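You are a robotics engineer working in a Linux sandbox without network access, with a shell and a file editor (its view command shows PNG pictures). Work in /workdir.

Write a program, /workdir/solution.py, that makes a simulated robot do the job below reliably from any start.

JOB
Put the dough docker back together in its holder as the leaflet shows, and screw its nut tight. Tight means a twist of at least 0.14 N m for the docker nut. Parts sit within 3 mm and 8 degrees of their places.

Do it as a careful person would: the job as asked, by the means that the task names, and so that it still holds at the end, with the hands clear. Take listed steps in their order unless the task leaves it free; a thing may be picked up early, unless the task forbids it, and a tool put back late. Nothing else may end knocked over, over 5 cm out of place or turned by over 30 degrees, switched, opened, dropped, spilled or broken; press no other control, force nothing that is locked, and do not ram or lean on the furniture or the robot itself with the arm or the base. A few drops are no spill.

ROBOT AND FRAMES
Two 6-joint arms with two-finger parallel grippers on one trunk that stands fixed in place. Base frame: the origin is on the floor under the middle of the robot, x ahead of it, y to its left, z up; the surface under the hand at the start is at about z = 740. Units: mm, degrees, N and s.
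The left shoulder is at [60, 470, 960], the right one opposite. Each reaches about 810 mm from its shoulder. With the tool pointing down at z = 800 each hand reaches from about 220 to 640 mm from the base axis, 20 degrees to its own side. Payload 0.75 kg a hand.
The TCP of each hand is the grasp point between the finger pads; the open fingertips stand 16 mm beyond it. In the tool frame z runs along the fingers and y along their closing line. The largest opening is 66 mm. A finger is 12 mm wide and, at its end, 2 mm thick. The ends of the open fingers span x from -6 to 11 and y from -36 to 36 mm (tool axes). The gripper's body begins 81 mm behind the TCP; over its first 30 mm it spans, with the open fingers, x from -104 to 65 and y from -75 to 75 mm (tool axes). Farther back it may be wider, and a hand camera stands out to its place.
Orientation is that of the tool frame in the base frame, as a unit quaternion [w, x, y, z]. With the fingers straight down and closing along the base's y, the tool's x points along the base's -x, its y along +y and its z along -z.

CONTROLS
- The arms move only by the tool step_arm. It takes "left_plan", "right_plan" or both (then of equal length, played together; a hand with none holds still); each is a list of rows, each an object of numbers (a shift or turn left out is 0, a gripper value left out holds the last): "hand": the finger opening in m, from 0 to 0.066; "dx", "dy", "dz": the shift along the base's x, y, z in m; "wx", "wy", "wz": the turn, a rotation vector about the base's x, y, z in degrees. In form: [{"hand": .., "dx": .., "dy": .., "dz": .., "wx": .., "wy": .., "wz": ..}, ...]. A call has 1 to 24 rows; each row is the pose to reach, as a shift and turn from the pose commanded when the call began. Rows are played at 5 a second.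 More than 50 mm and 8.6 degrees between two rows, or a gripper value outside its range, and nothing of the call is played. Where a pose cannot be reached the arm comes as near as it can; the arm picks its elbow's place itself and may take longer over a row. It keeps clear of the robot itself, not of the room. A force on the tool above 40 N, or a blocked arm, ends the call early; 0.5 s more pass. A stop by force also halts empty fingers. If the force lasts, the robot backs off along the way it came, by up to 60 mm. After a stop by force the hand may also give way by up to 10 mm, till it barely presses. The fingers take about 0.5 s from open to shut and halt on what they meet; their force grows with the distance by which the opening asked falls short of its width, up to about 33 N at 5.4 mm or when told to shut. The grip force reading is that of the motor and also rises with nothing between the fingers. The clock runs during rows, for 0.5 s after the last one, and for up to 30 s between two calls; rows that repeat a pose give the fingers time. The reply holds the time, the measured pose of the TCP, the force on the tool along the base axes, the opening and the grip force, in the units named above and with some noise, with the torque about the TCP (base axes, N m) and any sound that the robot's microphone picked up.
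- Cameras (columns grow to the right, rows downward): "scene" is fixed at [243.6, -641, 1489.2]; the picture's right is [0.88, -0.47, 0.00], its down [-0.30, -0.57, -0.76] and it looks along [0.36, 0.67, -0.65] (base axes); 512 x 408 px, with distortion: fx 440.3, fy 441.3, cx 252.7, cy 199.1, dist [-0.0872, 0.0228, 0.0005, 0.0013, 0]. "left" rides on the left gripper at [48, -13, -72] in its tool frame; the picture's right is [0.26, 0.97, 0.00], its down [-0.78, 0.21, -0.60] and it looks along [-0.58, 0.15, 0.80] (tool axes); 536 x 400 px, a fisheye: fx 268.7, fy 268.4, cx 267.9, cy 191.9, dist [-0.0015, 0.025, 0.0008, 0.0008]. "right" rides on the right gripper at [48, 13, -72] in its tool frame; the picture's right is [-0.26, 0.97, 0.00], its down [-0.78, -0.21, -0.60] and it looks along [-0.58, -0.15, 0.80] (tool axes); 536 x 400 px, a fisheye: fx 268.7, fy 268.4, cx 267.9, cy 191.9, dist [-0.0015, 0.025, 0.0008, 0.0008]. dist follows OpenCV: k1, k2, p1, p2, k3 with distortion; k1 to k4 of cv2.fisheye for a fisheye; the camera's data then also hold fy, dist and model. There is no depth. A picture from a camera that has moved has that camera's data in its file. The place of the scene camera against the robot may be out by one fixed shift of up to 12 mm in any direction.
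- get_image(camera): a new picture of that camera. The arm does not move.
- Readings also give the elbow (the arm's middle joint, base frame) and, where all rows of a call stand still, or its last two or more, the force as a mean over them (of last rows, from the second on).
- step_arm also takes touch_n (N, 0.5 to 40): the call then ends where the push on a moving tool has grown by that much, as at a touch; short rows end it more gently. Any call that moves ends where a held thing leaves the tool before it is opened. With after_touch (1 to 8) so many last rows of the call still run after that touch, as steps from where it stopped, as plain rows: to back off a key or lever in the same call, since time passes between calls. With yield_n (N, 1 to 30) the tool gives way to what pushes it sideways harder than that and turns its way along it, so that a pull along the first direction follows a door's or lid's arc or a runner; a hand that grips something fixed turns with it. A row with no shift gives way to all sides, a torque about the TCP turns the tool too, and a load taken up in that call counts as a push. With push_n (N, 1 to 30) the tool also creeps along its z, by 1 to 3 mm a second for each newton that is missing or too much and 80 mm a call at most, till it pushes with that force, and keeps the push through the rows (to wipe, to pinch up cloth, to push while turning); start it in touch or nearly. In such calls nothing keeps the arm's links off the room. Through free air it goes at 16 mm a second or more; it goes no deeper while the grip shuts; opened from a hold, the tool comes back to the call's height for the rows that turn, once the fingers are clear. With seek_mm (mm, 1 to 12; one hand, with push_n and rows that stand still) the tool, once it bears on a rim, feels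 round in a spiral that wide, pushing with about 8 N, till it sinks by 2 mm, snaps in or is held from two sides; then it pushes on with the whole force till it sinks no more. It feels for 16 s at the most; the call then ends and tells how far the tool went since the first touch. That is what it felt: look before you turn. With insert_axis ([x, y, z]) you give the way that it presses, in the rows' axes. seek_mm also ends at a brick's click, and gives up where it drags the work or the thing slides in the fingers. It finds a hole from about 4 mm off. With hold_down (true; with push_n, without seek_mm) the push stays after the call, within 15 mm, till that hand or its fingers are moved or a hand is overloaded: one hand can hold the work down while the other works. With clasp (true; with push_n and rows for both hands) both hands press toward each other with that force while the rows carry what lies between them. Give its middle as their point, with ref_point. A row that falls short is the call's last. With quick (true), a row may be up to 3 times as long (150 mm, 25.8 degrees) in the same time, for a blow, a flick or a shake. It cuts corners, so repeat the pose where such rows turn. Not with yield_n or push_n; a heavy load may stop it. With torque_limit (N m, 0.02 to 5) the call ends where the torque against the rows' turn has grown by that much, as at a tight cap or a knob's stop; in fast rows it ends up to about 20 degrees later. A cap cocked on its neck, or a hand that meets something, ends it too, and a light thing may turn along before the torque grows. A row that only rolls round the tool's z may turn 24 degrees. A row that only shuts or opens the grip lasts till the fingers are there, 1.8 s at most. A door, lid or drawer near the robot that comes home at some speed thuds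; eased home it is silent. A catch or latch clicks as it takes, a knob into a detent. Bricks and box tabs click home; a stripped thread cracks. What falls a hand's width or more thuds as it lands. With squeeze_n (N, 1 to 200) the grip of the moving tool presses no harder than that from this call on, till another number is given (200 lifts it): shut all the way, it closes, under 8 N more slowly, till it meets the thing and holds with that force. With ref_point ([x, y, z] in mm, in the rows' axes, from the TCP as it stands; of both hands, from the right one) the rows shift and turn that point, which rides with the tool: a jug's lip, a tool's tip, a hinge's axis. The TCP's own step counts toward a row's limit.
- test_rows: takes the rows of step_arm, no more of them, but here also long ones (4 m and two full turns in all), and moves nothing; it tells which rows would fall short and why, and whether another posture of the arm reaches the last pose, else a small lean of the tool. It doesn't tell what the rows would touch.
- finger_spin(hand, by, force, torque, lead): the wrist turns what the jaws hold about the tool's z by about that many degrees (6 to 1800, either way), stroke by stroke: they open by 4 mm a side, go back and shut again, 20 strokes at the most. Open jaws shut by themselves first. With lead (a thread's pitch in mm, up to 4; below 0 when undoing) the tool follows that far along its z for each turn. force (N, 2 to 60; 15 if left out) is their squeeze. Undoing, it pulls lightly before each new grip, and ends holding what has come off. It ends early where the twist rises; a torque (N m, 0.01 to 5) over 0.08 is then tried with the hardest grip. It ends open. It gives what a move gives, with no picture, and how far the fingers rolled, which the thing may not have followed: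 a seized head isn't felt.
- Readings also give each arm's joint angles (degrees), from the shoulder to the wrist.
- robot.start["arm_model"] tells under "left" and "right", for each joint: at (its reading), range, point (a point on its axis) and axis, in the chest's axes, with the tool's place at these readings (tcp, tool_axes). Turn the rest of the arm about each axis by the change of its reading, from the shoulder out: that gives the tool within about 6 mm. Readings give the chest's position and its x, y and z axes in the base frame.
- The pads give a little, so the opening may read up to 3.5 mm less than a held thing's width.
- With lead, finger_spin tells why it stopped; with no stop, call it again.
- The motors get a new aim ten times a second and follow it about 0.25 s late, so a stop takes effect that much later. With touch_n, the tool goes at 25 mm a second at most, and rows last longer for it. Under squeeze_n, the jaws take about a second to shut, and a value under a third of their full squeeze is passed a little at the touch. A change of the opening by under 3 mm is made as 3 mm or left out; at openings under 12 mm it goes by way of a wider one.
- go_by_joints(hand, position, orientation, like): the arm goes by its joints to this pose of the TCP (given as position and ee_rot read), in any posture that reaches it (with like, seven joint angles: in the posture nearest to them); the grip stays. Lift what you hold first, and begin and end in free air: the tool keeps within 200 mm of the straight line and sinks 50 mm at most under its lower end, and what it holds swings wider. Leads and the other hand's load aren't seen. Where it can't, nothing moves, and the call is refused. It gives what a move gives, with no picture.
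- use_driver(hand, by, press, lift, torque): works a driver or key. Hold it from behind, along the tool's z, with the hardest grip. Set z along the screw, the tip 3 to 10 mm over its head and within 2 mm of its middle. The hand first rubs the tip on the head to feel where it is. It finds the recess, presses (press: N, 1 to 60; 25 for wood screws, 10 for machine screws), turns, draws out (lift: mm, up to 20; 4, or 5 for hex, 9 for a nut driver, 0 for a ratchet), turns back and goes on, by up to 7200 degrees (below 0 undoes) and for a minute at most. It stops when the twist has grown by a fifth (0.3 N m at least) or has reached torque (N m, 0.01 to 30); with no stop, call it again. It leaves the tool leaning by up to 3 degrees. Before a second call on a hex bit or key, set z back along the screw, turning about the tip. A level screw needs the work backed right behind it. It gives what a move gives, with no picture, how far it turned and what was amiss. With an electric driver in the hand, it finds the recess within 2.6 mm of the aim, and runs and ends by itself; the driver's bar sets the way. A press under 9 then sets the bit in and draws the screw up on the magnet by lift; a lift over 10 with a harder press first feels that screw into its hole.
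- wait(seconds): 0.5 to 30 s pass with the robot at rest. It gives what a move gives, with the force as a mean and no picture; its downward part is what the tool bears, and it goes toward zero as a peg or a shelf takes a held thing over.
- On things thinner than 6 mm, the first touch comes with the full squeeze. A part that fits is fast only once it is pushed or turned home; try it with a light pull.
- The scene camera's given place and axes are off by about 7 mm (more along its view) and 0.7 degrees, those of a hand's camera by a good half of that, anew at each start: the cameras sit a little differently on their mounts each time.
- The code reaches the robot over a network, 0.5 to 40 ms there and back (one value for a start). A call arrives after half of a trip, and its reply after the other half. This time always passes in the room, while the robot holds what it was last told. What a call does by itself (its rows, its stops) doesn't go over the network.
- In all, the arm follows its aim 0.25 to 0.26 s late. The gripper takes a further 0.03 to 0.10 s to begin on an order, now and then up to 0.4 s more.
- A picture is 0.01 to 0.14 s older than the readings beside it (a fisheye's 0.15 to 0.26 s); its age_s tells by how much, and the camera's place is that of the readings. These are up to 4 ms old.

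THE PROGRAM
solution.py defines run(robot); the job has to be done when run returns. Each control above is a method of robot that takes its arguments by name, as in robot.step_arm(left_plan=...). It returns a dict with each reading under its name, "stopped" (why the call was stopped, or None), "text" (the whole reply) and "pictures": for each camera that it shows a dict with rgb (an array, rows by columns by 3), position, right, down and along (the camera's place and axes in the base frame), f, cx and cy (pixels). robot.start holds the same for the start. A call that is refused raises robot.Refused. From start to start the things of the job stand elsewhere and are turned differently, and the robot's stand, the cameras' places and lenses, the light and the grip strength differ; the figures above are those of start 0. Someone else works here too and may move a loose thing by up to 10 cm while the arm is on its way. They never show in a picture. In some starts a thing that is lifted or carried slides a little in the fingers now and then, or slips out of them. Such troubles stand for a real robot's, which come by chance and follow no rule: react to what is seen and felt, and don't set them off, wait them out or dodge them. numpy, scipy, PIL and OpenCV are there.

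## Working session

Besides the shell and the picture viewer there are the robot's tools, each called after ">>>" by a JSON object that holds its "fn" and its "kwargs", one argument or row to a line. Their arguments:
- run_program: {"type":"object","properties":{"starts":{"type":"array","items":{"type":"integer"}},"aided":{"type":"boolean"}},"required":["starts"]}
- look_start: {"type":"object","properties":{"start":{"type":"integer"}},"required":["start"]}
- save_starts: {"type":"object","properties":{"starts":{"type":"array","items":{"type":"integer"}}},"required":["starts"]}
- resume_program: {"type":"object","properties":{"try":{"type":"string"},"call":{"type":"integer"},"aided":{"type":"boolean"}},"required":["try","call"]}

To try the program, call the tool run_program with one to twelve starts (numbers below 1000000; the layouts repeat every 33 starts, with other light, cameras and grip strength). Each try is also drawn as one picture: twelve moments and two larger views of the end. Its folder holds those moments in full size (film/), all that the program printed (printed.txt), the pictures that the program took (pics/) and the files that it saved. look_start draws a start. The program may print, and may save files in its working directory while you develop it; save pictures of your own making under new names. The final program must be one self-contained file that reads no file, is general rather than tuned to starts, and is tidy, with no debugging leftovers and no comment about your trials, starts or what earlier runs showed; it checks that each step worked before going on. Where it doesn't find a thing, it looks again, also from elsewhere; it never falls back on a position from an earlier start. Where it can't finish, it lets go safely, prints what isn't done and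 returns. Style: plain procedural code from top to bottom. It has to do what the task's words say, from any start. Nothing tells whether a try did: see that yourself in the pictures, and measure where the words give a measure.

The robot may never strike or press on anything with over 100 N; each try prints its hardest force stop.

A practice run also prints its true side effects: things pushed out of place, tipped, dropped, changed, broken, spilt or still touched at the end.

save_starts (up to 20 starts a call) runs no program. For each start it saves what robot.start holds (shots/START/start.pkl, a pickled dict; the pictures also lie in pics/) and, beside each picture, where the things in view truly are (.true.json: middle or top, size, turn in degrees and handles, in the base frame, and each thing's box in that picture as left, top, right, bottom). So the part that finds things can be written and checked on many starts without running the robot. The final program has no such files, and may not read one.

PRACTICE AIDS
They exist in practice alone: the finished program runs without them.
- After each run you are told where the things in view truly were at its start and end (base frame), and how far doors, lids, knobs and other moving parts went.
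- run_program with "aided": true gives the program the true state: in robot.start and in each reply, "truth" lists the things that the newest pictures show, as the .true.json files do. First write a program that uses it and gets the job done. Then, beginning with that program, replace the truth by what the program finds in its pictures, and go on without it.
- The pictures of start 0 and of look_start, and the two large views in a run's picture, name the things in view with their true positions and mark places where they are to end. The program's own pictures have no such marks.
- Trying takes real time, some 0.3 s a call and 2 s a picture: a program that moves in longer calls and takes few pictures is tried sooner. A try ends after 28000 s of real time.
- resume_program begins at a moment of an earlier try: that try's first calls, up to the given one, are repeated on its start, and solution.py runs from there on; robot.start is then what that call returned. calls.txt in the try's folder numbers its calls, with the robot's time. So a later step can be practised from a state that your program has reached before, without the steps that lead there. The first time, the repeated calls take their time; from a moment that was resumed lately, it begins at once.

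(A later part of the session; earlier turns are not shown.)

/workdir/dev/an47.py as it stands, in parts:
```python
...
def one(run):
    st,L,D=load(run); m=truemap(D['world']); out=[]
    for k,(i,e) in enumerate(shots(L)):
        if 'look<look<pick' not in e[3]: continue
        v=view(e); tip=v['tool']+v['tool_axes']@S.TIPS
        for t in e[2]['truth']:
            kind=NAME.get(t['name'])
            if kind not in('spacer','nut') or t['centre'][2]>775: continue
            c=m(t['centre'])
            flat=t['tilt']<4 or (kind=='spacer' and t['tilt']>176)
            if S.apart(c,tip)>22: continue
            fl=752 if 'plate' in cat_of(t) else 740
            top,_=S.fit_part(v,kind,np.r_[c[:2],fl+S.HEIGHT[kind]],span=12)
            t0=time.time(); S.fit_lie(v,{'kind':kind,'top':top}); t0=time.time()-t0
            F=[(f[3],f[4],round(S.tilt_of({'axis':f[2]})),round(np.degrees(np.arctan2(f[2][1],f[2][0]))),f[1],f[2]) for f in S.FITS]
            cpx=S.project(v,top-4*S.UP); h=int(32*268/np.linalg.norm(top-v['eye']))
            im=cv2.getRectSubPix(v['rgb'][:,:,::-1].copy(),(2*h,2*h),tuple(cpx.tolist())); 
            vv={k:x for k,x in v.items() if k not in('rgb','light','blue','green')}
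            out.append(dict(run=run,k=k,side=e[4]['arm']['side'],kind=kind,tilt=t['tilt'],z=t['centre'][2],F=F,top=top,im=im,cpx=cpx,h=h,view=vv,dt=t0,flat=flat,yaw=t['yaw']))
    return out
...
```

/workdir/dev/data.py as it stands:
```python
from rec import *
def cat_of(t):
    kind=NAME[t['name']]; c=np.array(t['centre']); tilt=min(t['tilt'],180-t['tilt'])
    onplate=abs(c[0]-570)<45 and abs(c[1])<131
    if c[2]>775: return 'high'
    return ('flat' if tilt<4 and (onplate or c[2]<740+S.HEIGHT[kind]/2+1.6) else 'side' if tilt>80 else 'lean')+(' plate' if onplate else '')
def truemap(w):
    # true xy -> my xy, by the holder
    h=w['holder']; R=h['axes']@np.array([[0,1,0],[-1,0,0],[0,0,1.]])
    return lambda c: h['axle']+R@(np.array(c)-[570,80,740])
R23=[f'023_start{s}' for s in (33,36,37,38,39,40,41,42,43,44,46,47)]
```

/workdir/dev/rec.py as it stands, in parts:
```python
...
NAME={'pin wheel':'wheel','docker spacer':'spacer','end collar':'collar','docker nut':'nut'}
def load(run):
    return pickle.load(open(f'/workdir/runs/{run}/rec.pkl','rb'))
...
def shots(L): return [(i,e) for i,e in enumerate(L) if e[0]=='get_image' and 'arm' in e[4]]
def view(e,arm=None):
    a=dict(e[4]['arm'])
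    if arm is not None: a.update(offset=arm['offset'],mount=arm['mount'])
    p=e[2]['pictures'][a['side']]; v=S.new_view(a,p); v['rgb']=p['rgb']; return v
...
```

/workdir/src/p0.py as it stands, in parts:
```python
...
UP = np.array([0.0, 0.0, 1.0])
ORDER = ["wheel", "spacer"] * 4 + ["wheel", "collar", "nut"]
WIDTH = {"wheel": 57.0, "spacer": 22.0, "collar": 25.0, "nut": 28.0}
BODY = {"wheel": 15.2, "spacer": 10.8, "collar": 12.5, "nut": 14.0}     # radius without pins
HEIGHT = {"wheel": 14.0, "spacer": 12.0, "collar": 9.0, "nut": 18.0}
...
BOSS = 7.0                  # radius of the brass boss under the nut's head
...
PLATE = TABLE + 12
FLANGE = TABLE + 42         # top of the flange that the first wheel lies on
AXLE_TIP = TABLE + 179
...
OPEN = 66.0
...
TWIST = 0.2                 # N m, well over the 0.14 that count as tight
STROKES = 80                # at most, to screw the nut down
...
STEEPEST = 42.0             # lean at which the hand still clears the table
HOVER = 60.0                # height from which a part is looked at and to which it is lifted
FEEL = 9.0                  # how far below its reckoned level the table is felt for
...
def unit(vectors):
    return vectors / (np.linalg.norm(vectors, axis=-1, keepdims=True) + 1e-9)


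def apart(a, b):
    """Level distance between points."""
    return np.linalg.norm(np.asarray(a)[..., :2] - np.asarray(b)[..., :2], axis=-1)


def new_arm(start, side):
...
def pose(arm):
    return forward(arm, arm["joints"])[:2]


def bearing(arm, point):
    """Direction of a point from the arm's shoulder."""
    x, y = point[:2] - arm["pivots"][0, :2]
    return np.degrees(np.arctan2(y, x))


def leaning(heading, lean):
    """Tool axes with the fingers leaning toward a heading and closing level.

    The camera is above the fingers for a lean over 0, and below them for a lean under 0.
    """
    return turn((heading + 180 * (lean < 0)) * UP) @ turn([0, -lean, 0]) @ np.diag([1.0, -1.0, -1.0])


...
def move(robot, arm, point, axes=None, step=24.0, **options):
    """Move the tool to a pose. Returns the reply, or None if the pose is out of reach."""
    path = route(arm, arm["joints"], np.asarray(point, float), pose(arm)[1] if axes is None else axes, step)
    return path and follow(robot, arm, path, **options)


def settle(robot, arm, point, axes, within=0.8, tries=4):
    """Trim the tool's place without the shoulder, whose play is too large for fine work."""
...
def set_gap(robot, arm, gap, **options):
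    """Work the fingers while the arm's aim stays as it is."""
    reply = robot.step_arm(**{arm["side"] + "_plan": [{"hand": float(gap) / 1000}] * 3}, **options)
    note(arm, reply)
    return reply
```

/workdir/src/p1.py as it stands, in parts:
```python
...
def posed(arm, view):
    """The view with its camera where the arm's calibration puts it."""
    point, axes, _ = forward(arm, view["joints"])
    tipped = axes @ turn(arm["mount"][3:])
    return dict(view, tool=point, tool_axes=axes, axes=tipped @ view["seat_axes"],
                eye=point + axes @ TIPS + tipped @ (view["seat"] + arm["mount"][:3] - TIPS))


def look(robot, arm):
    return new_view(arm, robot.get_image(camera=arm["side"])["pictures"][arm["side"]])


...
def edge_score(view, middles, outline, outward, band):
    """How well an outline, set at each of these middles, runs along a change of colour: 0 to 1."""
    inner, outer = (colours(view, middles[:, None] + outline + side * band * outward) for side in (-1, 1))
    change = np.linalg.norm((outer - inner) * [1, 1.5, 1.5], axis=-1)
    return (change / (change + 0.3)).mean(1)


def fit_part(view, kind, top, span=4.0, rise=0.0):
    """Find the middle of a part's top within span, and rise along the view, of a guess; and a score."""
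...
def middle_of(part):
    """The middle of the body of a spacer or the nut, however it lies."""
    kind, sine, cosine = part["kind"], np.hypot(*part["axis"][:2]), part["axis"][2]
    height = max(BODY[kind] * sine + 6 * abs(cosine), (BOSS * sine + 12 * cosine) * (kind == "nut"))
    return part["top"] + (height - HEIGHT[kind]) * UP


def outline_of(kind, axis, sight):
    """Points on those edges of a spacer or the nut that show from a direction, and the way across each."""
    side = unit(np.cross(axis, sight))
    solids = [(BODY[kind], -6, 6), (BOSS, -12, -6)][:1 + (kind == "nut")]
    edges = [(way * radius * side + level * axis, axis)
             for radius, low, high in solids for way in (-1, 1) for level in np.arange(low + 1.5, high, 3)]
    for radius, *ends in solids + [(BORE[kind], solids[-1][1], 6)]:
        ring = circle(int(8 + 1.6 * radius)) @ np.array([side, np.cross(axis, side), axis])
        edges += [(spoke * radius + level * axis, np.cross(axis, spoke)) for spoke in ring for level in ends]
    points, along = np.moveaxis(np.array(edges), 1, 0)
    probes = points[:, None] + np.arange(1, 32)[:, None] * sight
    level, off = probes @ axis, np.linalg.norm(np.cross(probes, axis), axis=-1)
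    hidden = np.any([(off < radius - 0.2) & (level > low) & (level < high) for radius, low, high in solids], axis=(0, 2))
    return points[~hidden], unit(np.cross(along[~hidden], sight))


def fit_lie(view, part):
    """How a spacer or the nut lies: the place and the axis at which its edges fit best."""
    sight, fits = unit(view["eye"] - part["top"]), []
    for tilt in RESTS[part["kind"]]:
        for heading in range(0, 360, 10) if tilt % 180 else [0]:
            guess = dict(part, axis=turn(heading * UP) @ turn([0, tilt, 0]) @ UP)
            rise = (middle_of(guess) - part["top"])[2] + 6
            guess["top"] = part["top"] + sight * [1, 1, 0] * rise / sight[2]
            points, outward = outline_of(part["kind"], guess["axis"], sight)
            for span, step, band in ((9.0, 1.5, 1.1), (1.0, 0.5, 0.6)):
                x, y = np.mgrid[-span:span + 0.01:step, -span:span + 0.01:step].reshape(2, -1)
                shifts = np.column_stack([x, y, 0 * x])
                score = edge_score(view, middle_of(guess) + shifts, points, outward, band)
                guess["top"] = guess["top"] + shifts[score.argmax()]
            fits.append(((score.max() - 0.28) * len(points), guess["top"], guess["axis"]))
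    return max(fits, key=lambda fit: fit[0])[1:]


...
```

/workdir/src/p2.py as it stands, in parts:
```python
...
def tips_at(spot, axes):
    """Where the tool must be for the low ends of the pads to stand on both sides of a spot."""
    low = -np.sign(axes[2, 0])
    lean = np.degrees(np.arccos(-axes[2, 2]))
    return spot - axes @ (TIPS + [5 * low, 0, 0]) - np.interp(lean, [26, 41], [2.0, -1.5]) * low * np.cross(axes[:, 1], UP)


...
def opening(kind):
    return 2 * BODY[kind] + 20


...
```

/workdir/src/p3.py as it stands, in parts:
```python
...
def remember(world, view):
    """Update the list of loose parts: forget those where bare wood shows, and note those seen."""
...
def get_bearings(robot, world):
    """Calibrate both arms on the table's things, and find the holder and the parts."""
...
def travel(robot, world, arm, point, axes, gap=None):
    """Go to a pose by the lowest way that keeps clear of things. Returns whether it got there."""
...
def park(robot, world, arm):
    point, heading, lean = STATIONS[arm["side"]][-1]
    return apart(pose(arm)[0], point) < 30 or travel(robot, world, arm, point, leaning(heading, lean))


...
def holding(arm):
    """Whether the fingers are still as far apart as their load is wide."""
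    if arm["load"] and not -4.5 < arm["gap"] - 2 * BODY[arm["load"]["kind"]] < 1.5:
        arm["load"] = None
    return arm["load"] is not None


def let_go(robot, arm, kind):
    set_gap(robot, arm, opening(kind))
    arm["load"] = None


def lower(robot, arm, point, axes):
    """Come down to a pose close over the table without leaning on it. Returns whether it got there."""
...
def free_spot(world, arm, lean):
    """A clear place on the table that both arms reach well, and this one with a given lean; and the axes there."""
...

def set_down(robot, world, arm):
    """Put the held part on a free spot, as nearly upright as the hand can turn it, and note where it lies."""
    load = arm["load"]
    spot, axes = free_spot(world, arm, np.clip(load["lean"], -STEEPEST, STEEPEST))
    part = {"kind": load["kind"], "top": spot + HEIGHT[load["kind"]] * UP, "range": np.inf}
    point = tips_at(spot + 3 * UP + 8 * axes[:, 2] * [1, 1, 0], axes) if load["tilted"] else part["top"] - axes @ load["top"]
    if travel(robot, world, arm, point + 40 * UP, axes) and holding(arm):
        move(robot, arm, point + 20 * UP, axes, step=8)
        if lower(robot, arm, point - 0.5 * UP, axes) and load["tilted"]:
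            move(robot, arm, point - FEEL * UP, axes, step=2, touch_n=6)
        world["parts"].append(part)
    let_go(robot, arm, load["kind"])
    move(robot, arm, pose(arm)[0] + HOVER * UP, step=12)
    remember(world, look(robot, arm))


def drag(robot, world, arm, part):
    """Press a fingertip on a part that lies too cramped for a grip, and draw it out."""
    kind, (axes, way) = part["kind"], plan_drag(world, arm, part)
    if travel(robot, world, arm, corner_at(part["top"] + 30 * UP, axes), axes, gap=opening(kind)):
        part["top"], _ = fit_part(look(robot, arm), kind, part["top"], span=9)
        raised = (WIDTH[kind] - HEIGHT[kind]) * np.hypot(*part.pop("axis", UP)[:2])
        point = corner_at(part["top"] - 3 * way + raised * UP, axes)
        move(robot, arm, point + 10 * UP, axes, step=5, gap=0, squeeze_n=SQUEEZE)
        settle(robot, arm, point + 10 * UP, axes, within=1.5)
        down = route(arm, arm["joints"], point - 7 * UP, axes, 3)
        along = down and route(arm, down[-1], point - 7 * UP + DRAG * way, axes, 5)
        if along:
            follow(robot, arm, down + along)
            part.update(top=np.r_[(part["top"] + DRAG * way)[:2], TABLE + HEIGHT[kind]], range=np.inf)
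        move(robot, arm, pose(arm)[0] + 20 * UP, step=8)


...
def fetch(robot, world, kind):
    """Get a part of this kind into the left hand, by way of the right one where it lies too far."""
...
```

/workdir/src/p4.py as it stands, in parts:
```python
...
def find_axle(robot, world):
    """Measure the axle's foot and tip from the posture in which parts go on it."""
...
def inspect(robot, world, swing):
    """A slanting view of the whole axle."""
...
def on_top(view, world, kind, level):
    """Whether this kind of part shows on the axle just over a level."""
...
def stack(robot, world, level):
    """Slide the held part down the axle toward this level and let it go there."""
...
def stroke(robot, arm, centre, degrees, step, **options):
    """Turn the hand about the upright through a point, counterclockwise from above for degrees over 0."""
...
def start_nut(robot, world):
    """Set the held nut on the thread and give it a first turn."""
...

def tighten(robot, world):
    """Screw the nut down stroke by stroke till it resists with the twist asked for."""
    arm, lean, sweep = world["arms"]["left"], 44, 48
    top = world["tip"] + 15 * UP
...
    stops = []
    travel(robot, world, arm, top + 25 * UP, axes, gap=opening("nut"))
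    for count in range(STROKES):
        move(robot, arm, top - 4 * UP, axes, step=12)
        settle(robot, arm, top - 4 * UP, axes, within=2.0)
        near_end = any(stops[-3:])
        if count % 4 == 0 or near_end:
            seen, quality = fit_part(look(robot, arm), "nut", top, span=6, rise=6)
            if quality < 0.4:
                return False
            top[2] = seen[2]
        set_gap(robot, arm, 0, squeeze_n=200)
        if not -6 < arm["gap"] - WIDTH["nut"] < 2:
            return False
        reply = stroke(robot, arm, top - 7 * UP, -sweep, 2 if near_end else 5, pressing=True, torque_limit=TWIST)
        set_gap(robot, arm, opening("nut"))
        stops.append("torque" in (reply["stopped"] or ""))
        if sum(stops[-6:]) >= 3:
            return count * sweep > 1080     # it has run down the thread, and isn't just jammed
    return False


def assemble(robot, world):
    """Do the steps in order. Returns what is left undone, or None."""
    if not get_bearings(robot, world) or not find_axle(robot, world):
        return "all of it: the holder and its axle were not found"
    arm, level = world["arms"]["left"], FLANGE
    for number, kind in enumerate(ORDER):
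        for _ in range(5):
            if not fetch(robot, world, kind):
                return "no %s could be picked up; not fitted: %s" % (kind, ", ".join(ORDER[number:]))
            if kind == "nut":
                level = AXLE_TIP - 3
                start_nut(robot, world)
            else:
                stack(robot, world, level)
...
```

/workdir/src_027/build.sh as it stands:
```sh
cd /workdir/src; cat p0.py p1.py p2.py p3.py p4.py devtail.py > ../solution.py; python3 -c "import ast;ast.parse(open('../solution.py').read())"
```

```bash
cd /workdir && python3 - <<'E'
def sub(f,a,b,n=1):
    s=open('src/'+f).read(); assert s.count(a)>=1,(f,a); assert n==0 or s.count(a)==n,(f,a,s.count(a)); open('src/'+f,'w').write(s.replace(a,b))
sub('p1.py','''    """The middle of the body of a spacer or the nut, however it lies."""''','''    """The middle of a small part's body, however it lies."""''')
sub('p1.py','BODY[kind] * sine + 6 * abs(cosine)','BODY[kind] * sine + HALF[kind] * abs(cosine)')
sub('p1.py','''those edges of a spacer or the nut that''','''those edges of a small part that''')
sub('p1.py','[(BODY[kind], -6, 6), (BOSS','[(BODY[kind], -HALF[kind], HALF[kind]), (BOSS')
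sub('p1.py','solids[-1][1], 6)]','solids[-1][1], HALF[kind])]')
sub('p1.py','How a spacer or the nut lies','How a small part lies')
sub('p1.py','''part["top"])[2] + 6''','''part["top"])[2] + HALF[part["kind"]]''')
sub('p0.py','''RESTS = {"spacer": (0, 90), "nut": (0, 44, 90, 180)}       # tilts at which a part can lie''','''HALF = {"spacer": 6.0, "collar": 4.5, "nut": 6.0}                       # half the height of the body
RESTS = {"spacer": (0, 90), "collar": (0, 90), "nut": (0, 44, 90, 180)}     # tilts at which it can lie''')
E
sh src/build.sh
cat > dev/an54.py <<'E'
from data import *
from multiprocessing import Pool
import os
def one(run):
    st,L,D=load(run); m=truemap(D['world']); out=[]
    for k,(i,e) in enumerate(shots(L)):
        if 'look<look<pick' not in e[3]: continue
        for t in e[2]['truth']:
            if NAME.get(t['name'])!='collar' or t['centre'][2]>775: continue
            v=view(e); tip=v['tool']+v['tool_axes']@S.TIPS; c=m(t['centre'])
            if S.apart(c,tip)>22: continue
            fl=752 if 'plate' in cat_of(t) else 740
            part={'kind':'collar','top':S.fit_part(v,'collar',np.r_[c[:2],fl+9],span=12)[0]}
            sc={}
            f0=S.edge_score
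            for tl in((0,),(90,)):
                S.RESTS['collar']=tl; top,ax=S.fit_lie(v,part); g=dict(part,top=top,axis=ax); p,o=S.outline_of('collar',ax,S.unit(v['eye']-part['top']))
                sc[tl[0]]=(S.edge_score(v,S.middle_of(g)[None],p,o,.6)[0]-.28)*len(p)
            out.append((run,k,e[4]['arm']['side'],t['tilt'],sc[0],sc[90]))
    return out
with Pool(2) as p: R=sum(p.map(one,[r for r in sorted(os.listdir('runs')) if r[:3] in('021','023','025','027')],1),[])
for side in('left','right'):
    x=np.array([r[4:] for r in R if r[2]==side and min(r[3],180-r[3])<5]); print(side,len(x),np.percentile(x[:,0],[0,50]),np.percentile(x[:,1]-x[:,0],[50,90,99,100]))
print([r for r in R if min(r[3],180-r[3])>=5])
n=0;s=0
for run in R23:
    st,L,D=load(run)
    for d in D.get('drops',[]):
        if d[0]=='collar' and len(d)>4:
            print([ (t['tilt'],t['centre'][2]) for t in d[4] if 'collar' in t['name']],end=' ')
E
python3 dev/an54.py
```

```text
left 112 [14.6 21.3] [-15.9 -13.7 -10.2  -7.8]
right 92 [11.1 18.6] [-11.4  -7.3  -5.6  -5.1]
[]
[(0, 744.0)] [(0, 744.0)] [(0, 744.0)] [(180, 744.0)] [(180, 756.0)] [(0, 744.0)] [(0, 744.0)] [(0, 744.0)] [(0, 744.0)] [(0, 744.0)] [(0, 744.0)] [(0, 756.0)] [(0, 744.0)] [] [] [(0, 744.0)] [(0, 744.0)] [(0, 744.0)] [(180, 4.0)] 
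```

```bash
cd /workdir && python3 - <<'E'
def sub(f,b,a,n=1):
    s=open('src/'+f).read(); assert s.count(a)>=1,(f,a); assert n==0 or s.count(a)==n,(f,a,s.count(a)); open('src/'+f,'w').write(s.replace(a,b))
sub('p1.py','''    """The middle of the body of a spacer or the nut, however it lies."""''','''    """The middle of a small part's body, however it lies."""''')
sub('p1.py','BODY[kind] * sine + HALF * abs(cosine)','BODY[kind] * sine + HALF[kind] * abs(cosine)')
sub('p1.py','''those edges of a spacer or the nut that''','''those edges of a small part that''')
sub('p1.py','[(BODY[kind], -HALF, HALF), (BOSS','[(BODY[kind], -HALF[kind], HALF[kind]), (BOSS')
sub('p1.py','solids[-1][1], HALF)]','solids[-1][1], HALF[kind])]')
sub('p1.py','How a spacer or the nut lies','How a small part lies')
sub('p1.py','''part["top"])[2] + HALF
''','''part["top"])[2] + HALF[part["kind"]]
''')
sub('p1.py','(BOSS, -2 * HALF, -HALF)','(BOSS, -12, -6)')
sub('p1.py','BOSS * sine + 2 * HALF * cosine','BOSS * sine + 12 * cosine')
sub('p0.py','''HALF = 6.0                  # half the height of a spacer, of the nut's head, and the boss's height
RESTS = {"spacer": (0, 90), "nut": (0, 44, 90, 180)}       # tilts at which a part can lie''','''HALF = {"spacer": 6.0, "collar": 4.5, "nut": 6.0}                       # half the height of the body
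RESTS = {"spacer": (0, 90), "collar": (0, 90), "nut": (0, 44, 90, 180)}     # tilts at which it can lie''')
def sub(f,a,b,n=1):
    s=open('src/'+f).read(); assert s.count(a)>=1,(f,a); assert n==0 or s.count(a)==n,(f,a,s.count(a)); open('src/'+f,'w').write(s.replace(a,b))
def between(f,a,b,new):
    s=open('src/'+f).read(); i=s.index(a); j=s.index(b,i) if b else len(s); open('src/'+f,'w').write(s[:i]+new+s[j:])
sub('p0.py',"# half the height of a spacer, of the nut's head, and the boss's height","# half the height of a spacer or the nut's head; the boss is as high")
between('p3.py','def set_down','def drag','''def set_down(robot, world, arm):
    """Put the held part on a free spot, as nearly upright as the hand can turn it, and note where it lies."""
    load = arm["load"]
    spot, axes = free_spot(world, arm, np.clip(load["lean"], -STEEPEST, STEEPEST))
    top = spot + HEIGHT[load["kind"]] * UP
    point = tips_at(spot + 3 * UP + 8 * axes[:, 2] * [1, 1, 0], axes) if load["tilted"] else top - axes @ load["top"]
    there = travel(robot, world, arm, point + 40 * UP, axes)
    if not there and holding(arm):
        there = park(robot, world, arm) and travel(robot, world, arm, point + 40 * UP, axes)
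    if there and holding(arm):
        move(robot, arm, point + 20 * UP, axes, step=8)
        if lower(robot, arm, point - 0.5 * UP, axes) and load["tilted"]:
            move(robot, arm, point - FEEL * UP, axes, step=2, touch_n=6)
        world["parts"].append({"kind": load["kind"], "top": top, "range": np.inf})
    elif holding(arm):      # with no way there, it is set on whatever lies below
        move(robot, arm, np.r_[pose(arm)[0][:2], point[2]], step=4, touch_n=10)
    let_go(robot, arm, load["kind"])
    move(robot, arm, pose(arm)[0] + HOVER * UP, step=12)
    remember(world, look(robot, arm))


''')
between('p4.py','def tighten',None,'''def tighten(robot, world):
    """Screw the nut down stroke by stroke till it resists with the twist asked for."""
    arm, lean, sweep = world["arms"]["left"], 44, 48
    top = world["tip"] + 15 * UP
    axes = leaning(bearing(arm, top) + 8 + sweep, lean)
    stops = []
    if not travel(robot, world, arm, top + 25 * UP, axes, gap=opening("nut")):
        return False
    while len(stops) < STROKES and sum(stops[-6:]) < 3:
        move(robot, arm, top - 4 * UP, axes, step=12)
        settle(robot, arm, top - 4 * UP, axes, within=2.0)
        near_end = any(stops[-3:])
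        if len(stops) % 4 == 0 or near_end:
            seen, quality = fit_part(look(robot, arm), "nut", top, span=6, rise=6)
            if quality < 0.4:
                break
            top[2] = seen[2]
        set_gap(robot, arm, 0, squeeze_n=200)
        if not -6 < arm["gap"] - WIDTH["nut"] < 2:
            set_gap(robot, arm, opening("nut"))
            break
        reply = stroke(robot, arm, top - 7 * UP, -sweep, 2 if near_end else 5, pressing=True, torque_limit=TWIST)
        set_gap(robot, arm, opening("nut"))
        stops.append("torque" in (reply["stopped"] or ""))
    move(robot, arm, pose(arm)[0] + 45 * UP - 20 * pose(arm)[1][:, 2], gap=OPEN, step=10)
    world["turned"] += sweep * stops.count(False)
    return sum(stops[-6:]) >= 3 and world["turned"] > 1000      # it has run down the thread, and isn't just jammed


# ---------------------------------------------------------------- the job

def level_for(number):
    """Where the underside of this part of the order belongs; the nut starts on the axle's tip."""
    return AXLE_TIP - 3 if ORDER[number] == "nut" else FLANGE + sum(HEIGHT[kind] for kind in ORDER[:number])


def is_fitted(robot, world, number):
    return any(on_top(inspect(robot, world, swing), world, ORDER[number], level_for(number)) for swing in (20, 40))


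def fit_next(robot, world):
    """Put the next part of the order on the axle and look that it is there. Returns what went wrong, or None."""
    arm, number = world["arms"]["left"], world["fitted"]
    kind, level = ORDER[number], level_for(number)
    for _ in range(5):
        if not fetch(robot, world, kind):
            return "no %s could be picked up" % kind
        if kind == "nut":
            start_nut(robot, world)
        else:
            stack(robot, world, level)
        world["holder"]["level"] = level + HEIGHT[kind]
        if holding(arm):
            set_down(robot, world, arm)
        elif is_fitted(robot, world, number):
            world["fitted"], world["turned"] = number + 1, 0
            return None
    return "the %s would not go on the axle" % kind


def assemble(robot, world):
    """Do the steps in order. Returns what went wrong, or None."""
    if not get_bearings(robot, world) or not find_axle(robot, world):
        return "the holder and its axle were not found"
    for _ in range(3):
        while world["fitted"] < len(ORDER):
            trouble = fit_next(robot, world)
            if trouble:
                return trouble
        if tighten(robot, world):
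            return None
        if not is_fitted(robot, world, len(ORDER) - 1):
            world["fitted"] -= 1
    return "the nut would not screw down"


def clear_hands(robot, world):
    """Put down whatever is still held, and take both hands away from the work."""
    for arm in world["arms"].values():
        try:
            if holding(arm):
                set_down(robot, world, arm)
            park(robot, world, arm)
        except robot.Refused as reason:
            print("The %s hand could not be moved clear: %s" % (arm["side"], reason))


def run(robot):
    world = {"arms": {side: new_arm(robot.start, side) for side in ("left", "right")},
             "holder": None, "parts": [],       # the loose parts, as last seen
             "tip": None, "contrast": 0.0,      # the axle's tip, and how well it has shown at best
             "fitted": 0, "turned": 0}          # parts on the axle, and degrees that the nut has run
    try:
        trouble = assemble(robot, world)
    except robot.Refused as reason:
        trouble = "a move was refused (%s)" % reason
    clear_hands(robot, world)
    if trouble:
        steps = ["fit " + kind for kind in ORDER[world["fitted"]:]] + ["tighten nut"]
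        print("Stopped because %s. Not done: %s." % (trouble, ", ".join(steps)))
    else:
        print("The docker is assembled and its nut is tight.")
''')
E
cat > src/final.sh <<'E'
cd /workdir/src; cat p0.py p1.py p2.py p3.py p4.py > ../solution.py; python3 -c "import ast;ast.parse(open('../solution.py').read())"
E
sh src/final.sh; wc solution.py; python3 -m pyflakes solution.py 2>&1 | head; awk 'length>120{print FILENAME": "FNR": "length}' solution.py; sed -n 1,60p solution.py
```

```text
 1241  8169 61903 solution.py
python3.13: No module named pyflakes
solution.py: 382: 123
solution.py: 414: 121
solution.py: 562: 125
solution.py: 609: 121
solution.py: 634: 123
solution.py: 695: 122
solution.py: 706: 125
solution.py: 902: 123
"""Reassemble the dough docker in its holder and screw its nut tight.

Only the left arm reaches over the axle, and only with a leaning tool. It works with its
camera above the fingertips. The right arm brings over the parts that lie too far for it.
Lengths are in mm, angles in degrees.
"""
import cv2
import numpy as np
from scipy import ndimage
from scipy.optimize import least_squares
from scipy.spatial.transform import Rotation

TABLE = 740.0
UP = np.array([0.0, 0.0, 1.0])
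ORDER = ["wheel", "spacer"] * 4 + ["wheel", "collar", "nut"]
WIDTH = {"wheel": 57.0, "spacer": 22.0, "collar": 25.0, "nut": 28.0}
BODY = {"wheel": 15.2, "spacer": 10.8, "collar": 12.5, "nut": 14.0}     # radius without pins
HEIGHT = {"wheel": 14.0, "spacer": 12.0, "collar": 9.0, "nut": 18.0}
BORE = {"wheel": 4.3, "spacer": 4.3, "collar": 4.3, "nut": 3.3}         # radius
GRIP = {"wheel": 8.0, "spacer": 1.5, "collar": 1.2, "nut": 1.5}         # fingertips over its underside
SHADES = {"wheel": (0.42, 0.45), "spacer": (-0.45, 1.3), "collar": (-0.12, 0.4), "nut": (-0.85, 0.42)}   # light, blue
BOSS = 7.0                  # radius of the brass boss under the nut's head
HALF = 6.0                  # half the height of a spacer or the nut's head; the boss is as high
RESTS = {"spacer": (0, 90), "nut": (0, 44, 90, 180)}       # tilts at which a part can lie
PLATE = TABLE + 12
FLANGE = TABLE + 42         # top of the flange that the first wheel lies on
AXLE_TIP = TABLE + 179
AXLE_ALONG = 79.0           # from the middle of the holder
HOLDER_BOXES = np.array([   # opposite corners, from the holder's middle on the table
    [(-132, -46, 0), (132, 46, 13)],        # plate
    [(0, -20, 0), (104, 20, 30)],           # socket
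    [(-107, -24, 0), (-78, 24, 113)],       # post
    [(-128, -14, 89), (30, 14, 118)],       # handle
    [(19, -5, 0), (30, 5, 108)],            # rod
    [(74, -5, 0), (84, 5, 180)]])           # axle
JOINTS = [0, 1, 3, 4, 5, 6]
PLAY = np.array([0.1, 0.9, 0.3, 0.13, 0.15, 0.06])     # how far friction keeps a joint off its aim
OPEN = 66.0
SQUEEZE = 22.0              # N, to carry a part
TWIST = 0.2                 # N m, well over the 0.14 that count as tight
STROKES = 80                # at most, to screw the nut down
LOW_ELBOW = (300.7, 56.8)   # out and up from the shoulder, with that joint near its limit
UPPER_ARM, FOREARM, HAND = 306.0, 300.0, 200.0
STEEPEST = 42.0             # lean at which the hand still clears the table
HOVER = 60.0                # height from which a part is looked at and to which it is lifted
FEEL = 9.0                  # how far below its reckoned level the table is felt for
DRAG = 55.0                 # how far a part is drawn out of a cramped place
TIPS = np.array([2.5, 0.0, 15.3])       # middle of the fingertips in the tool frame


# ---------------------------------------------------------------- geometry of the arms

def turn(vector):
    return cv2.Rodrigues(np.radians(np.asarray(vector, float)))[0]


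def turn_of(matrix):
    return Rotation.from_matrix(matrix).as_rotvec(degrees=True)
```

```bash
cd /workdir; ls; ls src dev runs | head -120; wc -l solution.py src/*.py; cat src/final.sh src/build.sh
```

```text
dev
pics
runs
shots
solution.py
src
src_027
start0
dev:
an1.py
an10.py
an11.py
an12.py
an13.py
an14.py
an15.py
an16.py
an17.py
an18.py
an19.py
an2.py
an20.py
an21.py
an22.py
an23.py
an24.py
an25.py
an26.py
an27.py
an28.py
an29.py
an3.py
an30.py
an31.py
an32.py
an33.py
an34.py
an35.py
an36.py
an37.py
an38.py
an39.py
an4.py
an40.py
an41.py
an42.py
an43.py
an44.py
an45.py
an46.py
an46b.py
an47.py
an47b.py
an47c.py
an48.py
an49.py
an5.py
an50.py
an51.py
an52.py
an53.py
an54.py
an6.py
an7.py
an8.py
an9.py
arms1.pkl
arms10.pkl
arms2.pkl
arms7.pkl
brief.py
calls.py
cam.py
cases.py
cover.py
cover2.py
data.py
drops.py
dry.py
e1.py
e2.py
e3.py
e4.py
embed.py
feel.py
fing.py
free.pkl
inhand.py
insp.py
kin.py
lib0.py
lie.py
mont.py
obs.pkl
rec.py
right.py
show.py
surv.py
tight.py
tru.py
vis0.py

runs:
002_start1
003_start0
004_start0
005_start0
005_start1
005_start2
006_start0
007_start0
008_start1
008_start10
008_start2
008_start7
009_start2
010_start2
011_start2
012_start2
013_start2
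014_start2
015_start2
016_start2
017_start2
018_start0
018_start1
018_start2
018_start3
  1241 solution.py
    36 src/devtail.py
   236 src/p0.py
   285 src/p1.py
   215 src/p1_old.py
   218 src/p1_v2.py
   237 src/p1_v3.py
   200 src/p2.py
   290 src/p3.py
   230 src/p4.py
     1 src/saved.py
     1 src/short.py
    17 src/x1.py
    50 src/x10.py
    58 src/x2.py
    28 src/x3.py
    43 src/x4.py
    17 src/x5.py
     7 src/x6.py
    54 src/x7.py
    13 src/x8.py
    47 src/x9.py
    35 src/xdrop.py
    16 src/xhard.py
    30 src/xright.py
    11 src/xs.py
  3616 total
cd /workdir/src; cat p0.py p1.py p2.py p3.py p4.py > ../solution.py; python3 -c "import ast;ast.parse(open('../solution.py').read())"
cd /workdir/src; cat p0.py p1.py p2.py p3.py p4.py devtail.py > ../solution.py; python3 -c "import ast;ast.parse(open('../solution.py').read())"
```

```bash
cd /workdir; cat src/p0*.py
```

```text
"""Reassemble the dough docker in its holder and screw its nut tight.

Only the left arm reaches over the axle, and only with a leaning tool. It works with its
camera above the fingertips. The right arm brings over the parts that lie too far for it.
Lengths are in mm, angles in degrees.
"""
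import cv2
import numpy as np
from scipy import ndimage
from scipy.optimize import least_squares
from scipy.spatial.transform import Rotation

TABLE = 740.0
UP = np.array([0.0, 0.0, 1.0])
ORDER = ["wheel", "spacer"] * 4 + ["wheel", "collar", "nut"]
WIDTH = {"wheel": 57.0, "spacer": 22.0, "collar": 25.0, "nut": 28.0}
BODY = {"wheel": 15.2, "spacer": 10.8, "collar": 12.5, "nut": 14.0}     # radius without pins
HEIGHT = {"wheel": 14.0, "spacer": 12.0, "collar": 9.0, "nut": 18.0}
BORE = {"wheel": 4.3, "spacer": 4.3, "collar": 4.3, "nut": 3.3}         # radius
GRIP = {"wheel": 8.0, "spacer": 1.5, "collar": 1.2, "nut": 1.5}         # fingertips over its underside
SHADES = {"wheel": (0.42, 0.45), "spacer": (-0.45, 1.3), "collar": (-0.12, 0.4), "nut": (-0.85, 0.42)}   # light, blue
BOSS = 7.0                  # radius of the brass boss under the nut's head
HALF = 6.0                  # half the height of a spacer or the nut's head; the boss is as high
RESTS = {"spacer": (0, 90), "nut": (0, 44, 90, 180)}       # tilts at which a part can lie
PLATE = TABLE + 12
FLANGE = TABLE + 42         # top of the flange that the first wheel lies on
AXLE_TIP = TABLE + 179
AXLE_ALONG = 79.0           # from the middle of the holder
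HOLDER_BOXES = np.array([   # opposite corners, from the holder's middle on the table
    [(-132, -46, 0), (132, 46, 13)],        # plate
    [(0, -20, 0), (104, 20, 30)],           # socket
    [(-107, -24, 0), (-78, 24, 113)],       # post
    [(-128, -14, 89), (30, 14, 118)],       # handle
    [(19, -5, 0), (30, 5, 108)],            # rod
    [(74, -5, 0), (84, 5, 180)]])           # axle
JOINTS = [0, 1, 3, 4, 5, 6]
PLAY = np.array([0.1, 0.9, 0.3, 0.13, 0.15, 0.06])     # how far friction keeps a joint off its aim
OPEN = 66.0
SQUEEZE = 22.0              # N, to carry a part
TWIST = 0.2                 # N m, well over the 0.14 that count as tight
STROKES = 80                # at most, to screw the nut down
LOW_ELBOW = (300.7, 56.8)   # out and up from the shoulder, with that joint near its limit
UPPER_ARM, FOREARM, HAND = 306.0, 300.0, 200.0
STEEPEST = 42.0             # lean at which the hand still clears the table
HOVER = 60.0                # height from which a part is looked at and to which it is lifted
FEEL = 9.0                  # how far below its reckoned level the table is felt for
DRAG = 55.0                 # how far a part is drawn out of a cramped place
TIPS = np.array([2.5, 0.0, 15.3])       # middle of the fingertips in the tool frame


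# ---------------------------------------------------------------- geometry of the arms

def turn(vector):
    return cv2.Rodrigues(np.radians(np.asarray(vector, float)))[0]


def turn_of(matrix):
    return Rotation.from_matrix(matrix).as_rotvec(degrees=True)


def unit(vectors):
    return vectors / (np.linalg.norm(vectors, axis=-1, keepdims=True) + 1e-9)


def apart(a, b):
    """Level distance between points."""
    return np.linalg.norm(np.asarray(a)[..., :2] - np.asarray(b)[..., :2], axis=-1)


def new_arm(start, side):
    model = start["arm_model"][side]
    chest, axes = np.array(start["chest position"]), np.array(start["chest axes"])
    hinges = np.array(model["axis"])[JOINTS] @ axes
    arm = {
        "side": side,
        "pivots": np.array(model["point"])[JOINTS] @ axes + chest,
        "hinges": hinges / np.linalg.norm(hinges, axis=1, keepdims=True),
        "zero": np.array(model["at"])[JOINTS],
        "range": np.array(model["range"])[JOINTS],
        "tcp": np.array(model["tcp"]) @ axes + chest,
        "axes": Rotation.from_matrix((np.array(model["tool_axes"]) @ axes).T).as_matrix(),
        "offset": np.zeros(6),      # true joint angles less their readings
        "mount": np.zeros(6),       # shift of the camera on the hand, and its turn about the fingertips
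        "play": np.zeros(6),        # commanded joint angles less their readings
        "load": None,               # the held part: kind, top in the tool frame, the lean at which it is upright
    }
    arm["range"][4, 0] = 1.0        # the wrist stays bent one way
    note(arm, start)
    return arm


def forward(arm, joints):
    """Place and axes of the tool at these joint readings, and their Jacobian."""
    rot, shift, hinges, pivots = np.eye(3), np.zeros(3), [], []
    for hinge, pivot, angle in zip(arm["hinges"], arm["pivots"], joints + arm["offset"] - arm["zero"]):
        hinges.append(rot @ hinge)
        pivots.append(rot @ pivot + shift)
        step = turn(hinge * angle)
        shift = shift + rot @ (pivot - step @ pivot)
        rot = rot @ step
    point = rot @ arm["tcp"] + shift
    jacobian = np.vstack([np.radians(np.cross(hinges, point - np.array(pivots))).T, np.array(hinges).T])
    return point, rot @ arm["axes"], jacobian


def inverse(arm, point, axes, joints):
    """Joint readings for a pose, found from the given ones; None where there are none."""
    for _ in range(40):
        now, now_axes, jacobian = forward(arm, joints)
        error = np.r_[point - now, turn_of(axes @ now_axes.T)]
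        if np.abs(error).max() < 0.01:
            return joints
        step = np.linalg.solve(jacobian.T @ jacobian + 1e-4 * np.eye(6), jacobian.T @ error)
        joints = joints + step * min(1.0, 20.0 / np.abs(step).max())
    return None


def note(arm, reply):
    """Take an arm's readings from a reply."""
    side = arm["side"]
    joints = np.array(reply[side + "_joint angles"])[JOINTS]
    axes = Rotation.from_quat(np.roll(reply[side + "_ee_rot"], -1)).as_matrix()
    point, coarse, jacobian = forward(dict(arm, offset=0), joints)
    error = np.r_[reply[side + "_position"] - point, turn_of(axes @ coarse.T)]
    arm["joints"] = joints + np.linalg.solve(jacobian.T @ jacobian + 0.3 * np.eye(6), jacobian.T @ error)
    arm["gap"] = reply[side + "_finger_gap"]


def pose(arm):
    return forward(arm, arm["joints"])[:2]


def bearing(arm, point):
    """Direction of a point from the arm's shoulder."""
    x, y = point[:2] - arm["pivots"][0, :2]
    return np.degrees(np.arctan2(y, x))


def leaning(heading, lean):
    """Tool axes with the fingers leaning toward a heading and closing level.

    The camera is above the fingers for a lean over 0, and below them for a lean under 0.
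    """
    return turn((heading + 180 * (lean < 0)) * UP) @ turn([0, -lean, 0]) @ np.diag([1.0, -1.0, -1.0])


def route(arm, joints, point, axes, step):
    """Joint readings along a sweep about the shoulder to a pose; None if it is out of reach."""
    shoulder = arm["pivots"][0]
    start, start_axes, _ = forward(arm, joints)
    first, last = bearing(arm, start), bearing(arm, point)
    near, far = turn(-first * UP) @ (start - shoulder), turn(-last * UP) @ (point - shoulder)
    local, goal = turn(-first * UP) @ start_axes, turn(-last * UP) @ axes
    angle = np.degrees(np.arccos(np.clip(local[:, 2] @ goal[:, 2], -1, 1)))
    swing = angle * unit(np.cross(local[:, 2], goal[:, 2]))
    short = turn_of((turn(swing) @ local).T @ goal)[2]
    for roll in [short] if abs(short) < 90 else [short, short - np.copysign(360, short)]:
        count = int(max(np.linalg.norm(point - start) / step, (np.hypot(angle, roll) + abs(last - first)) / 5.5)) + 1
        path = [joints]
        for share in np.arange(1, count + 1) / count:
            about = turn((first + share * (last - first)) * UP)
            after = inverse(arm, shoulder + about @ (near + share * (far - near)),
                            about @ turn(share * swing) @ local @ turn(share * roll * UP), path[-1])
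            if after is None or np.any(after < arm["range"][:, 0] + 2) or np.any(after > arm["range"][:, 1] - 2):
                break
            path.append(after)
        else:
            return path[1:]
    return None


# ---------------------------------------------------------------- moving

def in_rows(arm, aims):
    """The aims after the first, with more between them where a step is too long for one row."""
    poses, rows = [forward(arm, aim) for aim in aims], []
    for aim, after, (point, axes, _), (next_point, next_axes, _) in zip(aims, aims[1:], poses, poses[1:]):
        size = max(np.linalg.norm(next_point - point) / 44, np.linalg.norm(turn_of(next_axes @ axes.T)) / 7.5,
                   np.abs(after - aim).max() / 10)
        rows += list(np.linspace(aim, after, 2 + int(size * (1 if size < 1 else 2)))[1:])
    return rows


def follow(robot, arm, path, gap=None, pressing=False, **options):
    """Move through joint readings, leading each moving joint by its play. Returns the last reply."""
    path = np.array(path)
    lead = PLAY * np.clip(np.diff(path, axis=0, prepend=[arm["joints"]]) / 0.12, -1, 1)
    aim = arm["joints"] + arm["play"]
    aims = in_rows(arm, [aim, *(path + lead), path[-1] + lead[-1], path[-1]])
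    for first in range(0, len(aims), 24):
        origin, origin_axes, _ = forward(dict(arm, offset=0), aim)
        rows = []
        for aim in aims[first:first + 24]:
            point, axes, _ = forward(dict(arm, offset=0), aim)
            values = np.r_[(point - origin) / 1000, turn_of(axes @ origin_axes.T)]
            rows.append(dict(zip(("dx", "dy", "dz", "wx", "wy", "wz"), values.tolist())))
            if gap is not None:
                rows[-1]["hand"] = float(gap) / 1000
        reply = robot.step_arm(**{arm["side"] + "_plan": rows}, **options)
        note(arm, reply)
        if reply["stopped"]:
            arm["play"] = np.zeros(6)
            return reply
    arm["play"] = (aim - arm["joints"]) * (1.0 if pressing else 0.5)
    return reply


def move(robot, arm, point, axes=None, step=24.0, **options):
    """Move the tool to a pose. Returns the reply, or None if the pose is out of reach."""
    path = route(arm, arm["joints"], np.asarray(point, float), pose(arm)[1] if axes is None else axes, step)
    return path and follow(robot, arm, path, **options)


def settle(robot, arm, point, axes, within=0.8, tries=4):
    """Trim the tool's place without the shoulder, whose play is too large for fine work."""
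    for _ in range(tries):
        now, now_axes, jacobian = forward(arm, arm["joints"])
        if apart(point, now) < within and abs(point[2] - now[2]) < 4:
            return
        if np.linalg.norm(point - now) > 9:
            move(robot, arm, point, axes, step=6)
            continue
        weight = np.array([1, 1, 0.15, 0.6, 0.6, 0.6])
        jacobian = jacobian * weight[:, None] * [1, 0, 1, 1, 1, 1]
        error = weight * np.r_[point - now, turn_of(axes @ now_axes.T)]
        step = np.linalg.solve(jacobian.T @ jacobian + 0.02 * np.eye(6), jacobian.T @ error)
        follow(robot, arm, [arm["joints"] + step * share for share in (0.5, 1.0)])


def set_gap(robot, arm, gap, **options):
    """Work the fingers while the arm's aim stays as it is."""
    reply = robot.step_arm(**{arm["side"] + "_plan": [{"hand": float(gap) / 1000}] * 3}, **options)
    note(arm, reply)
    return reply
```

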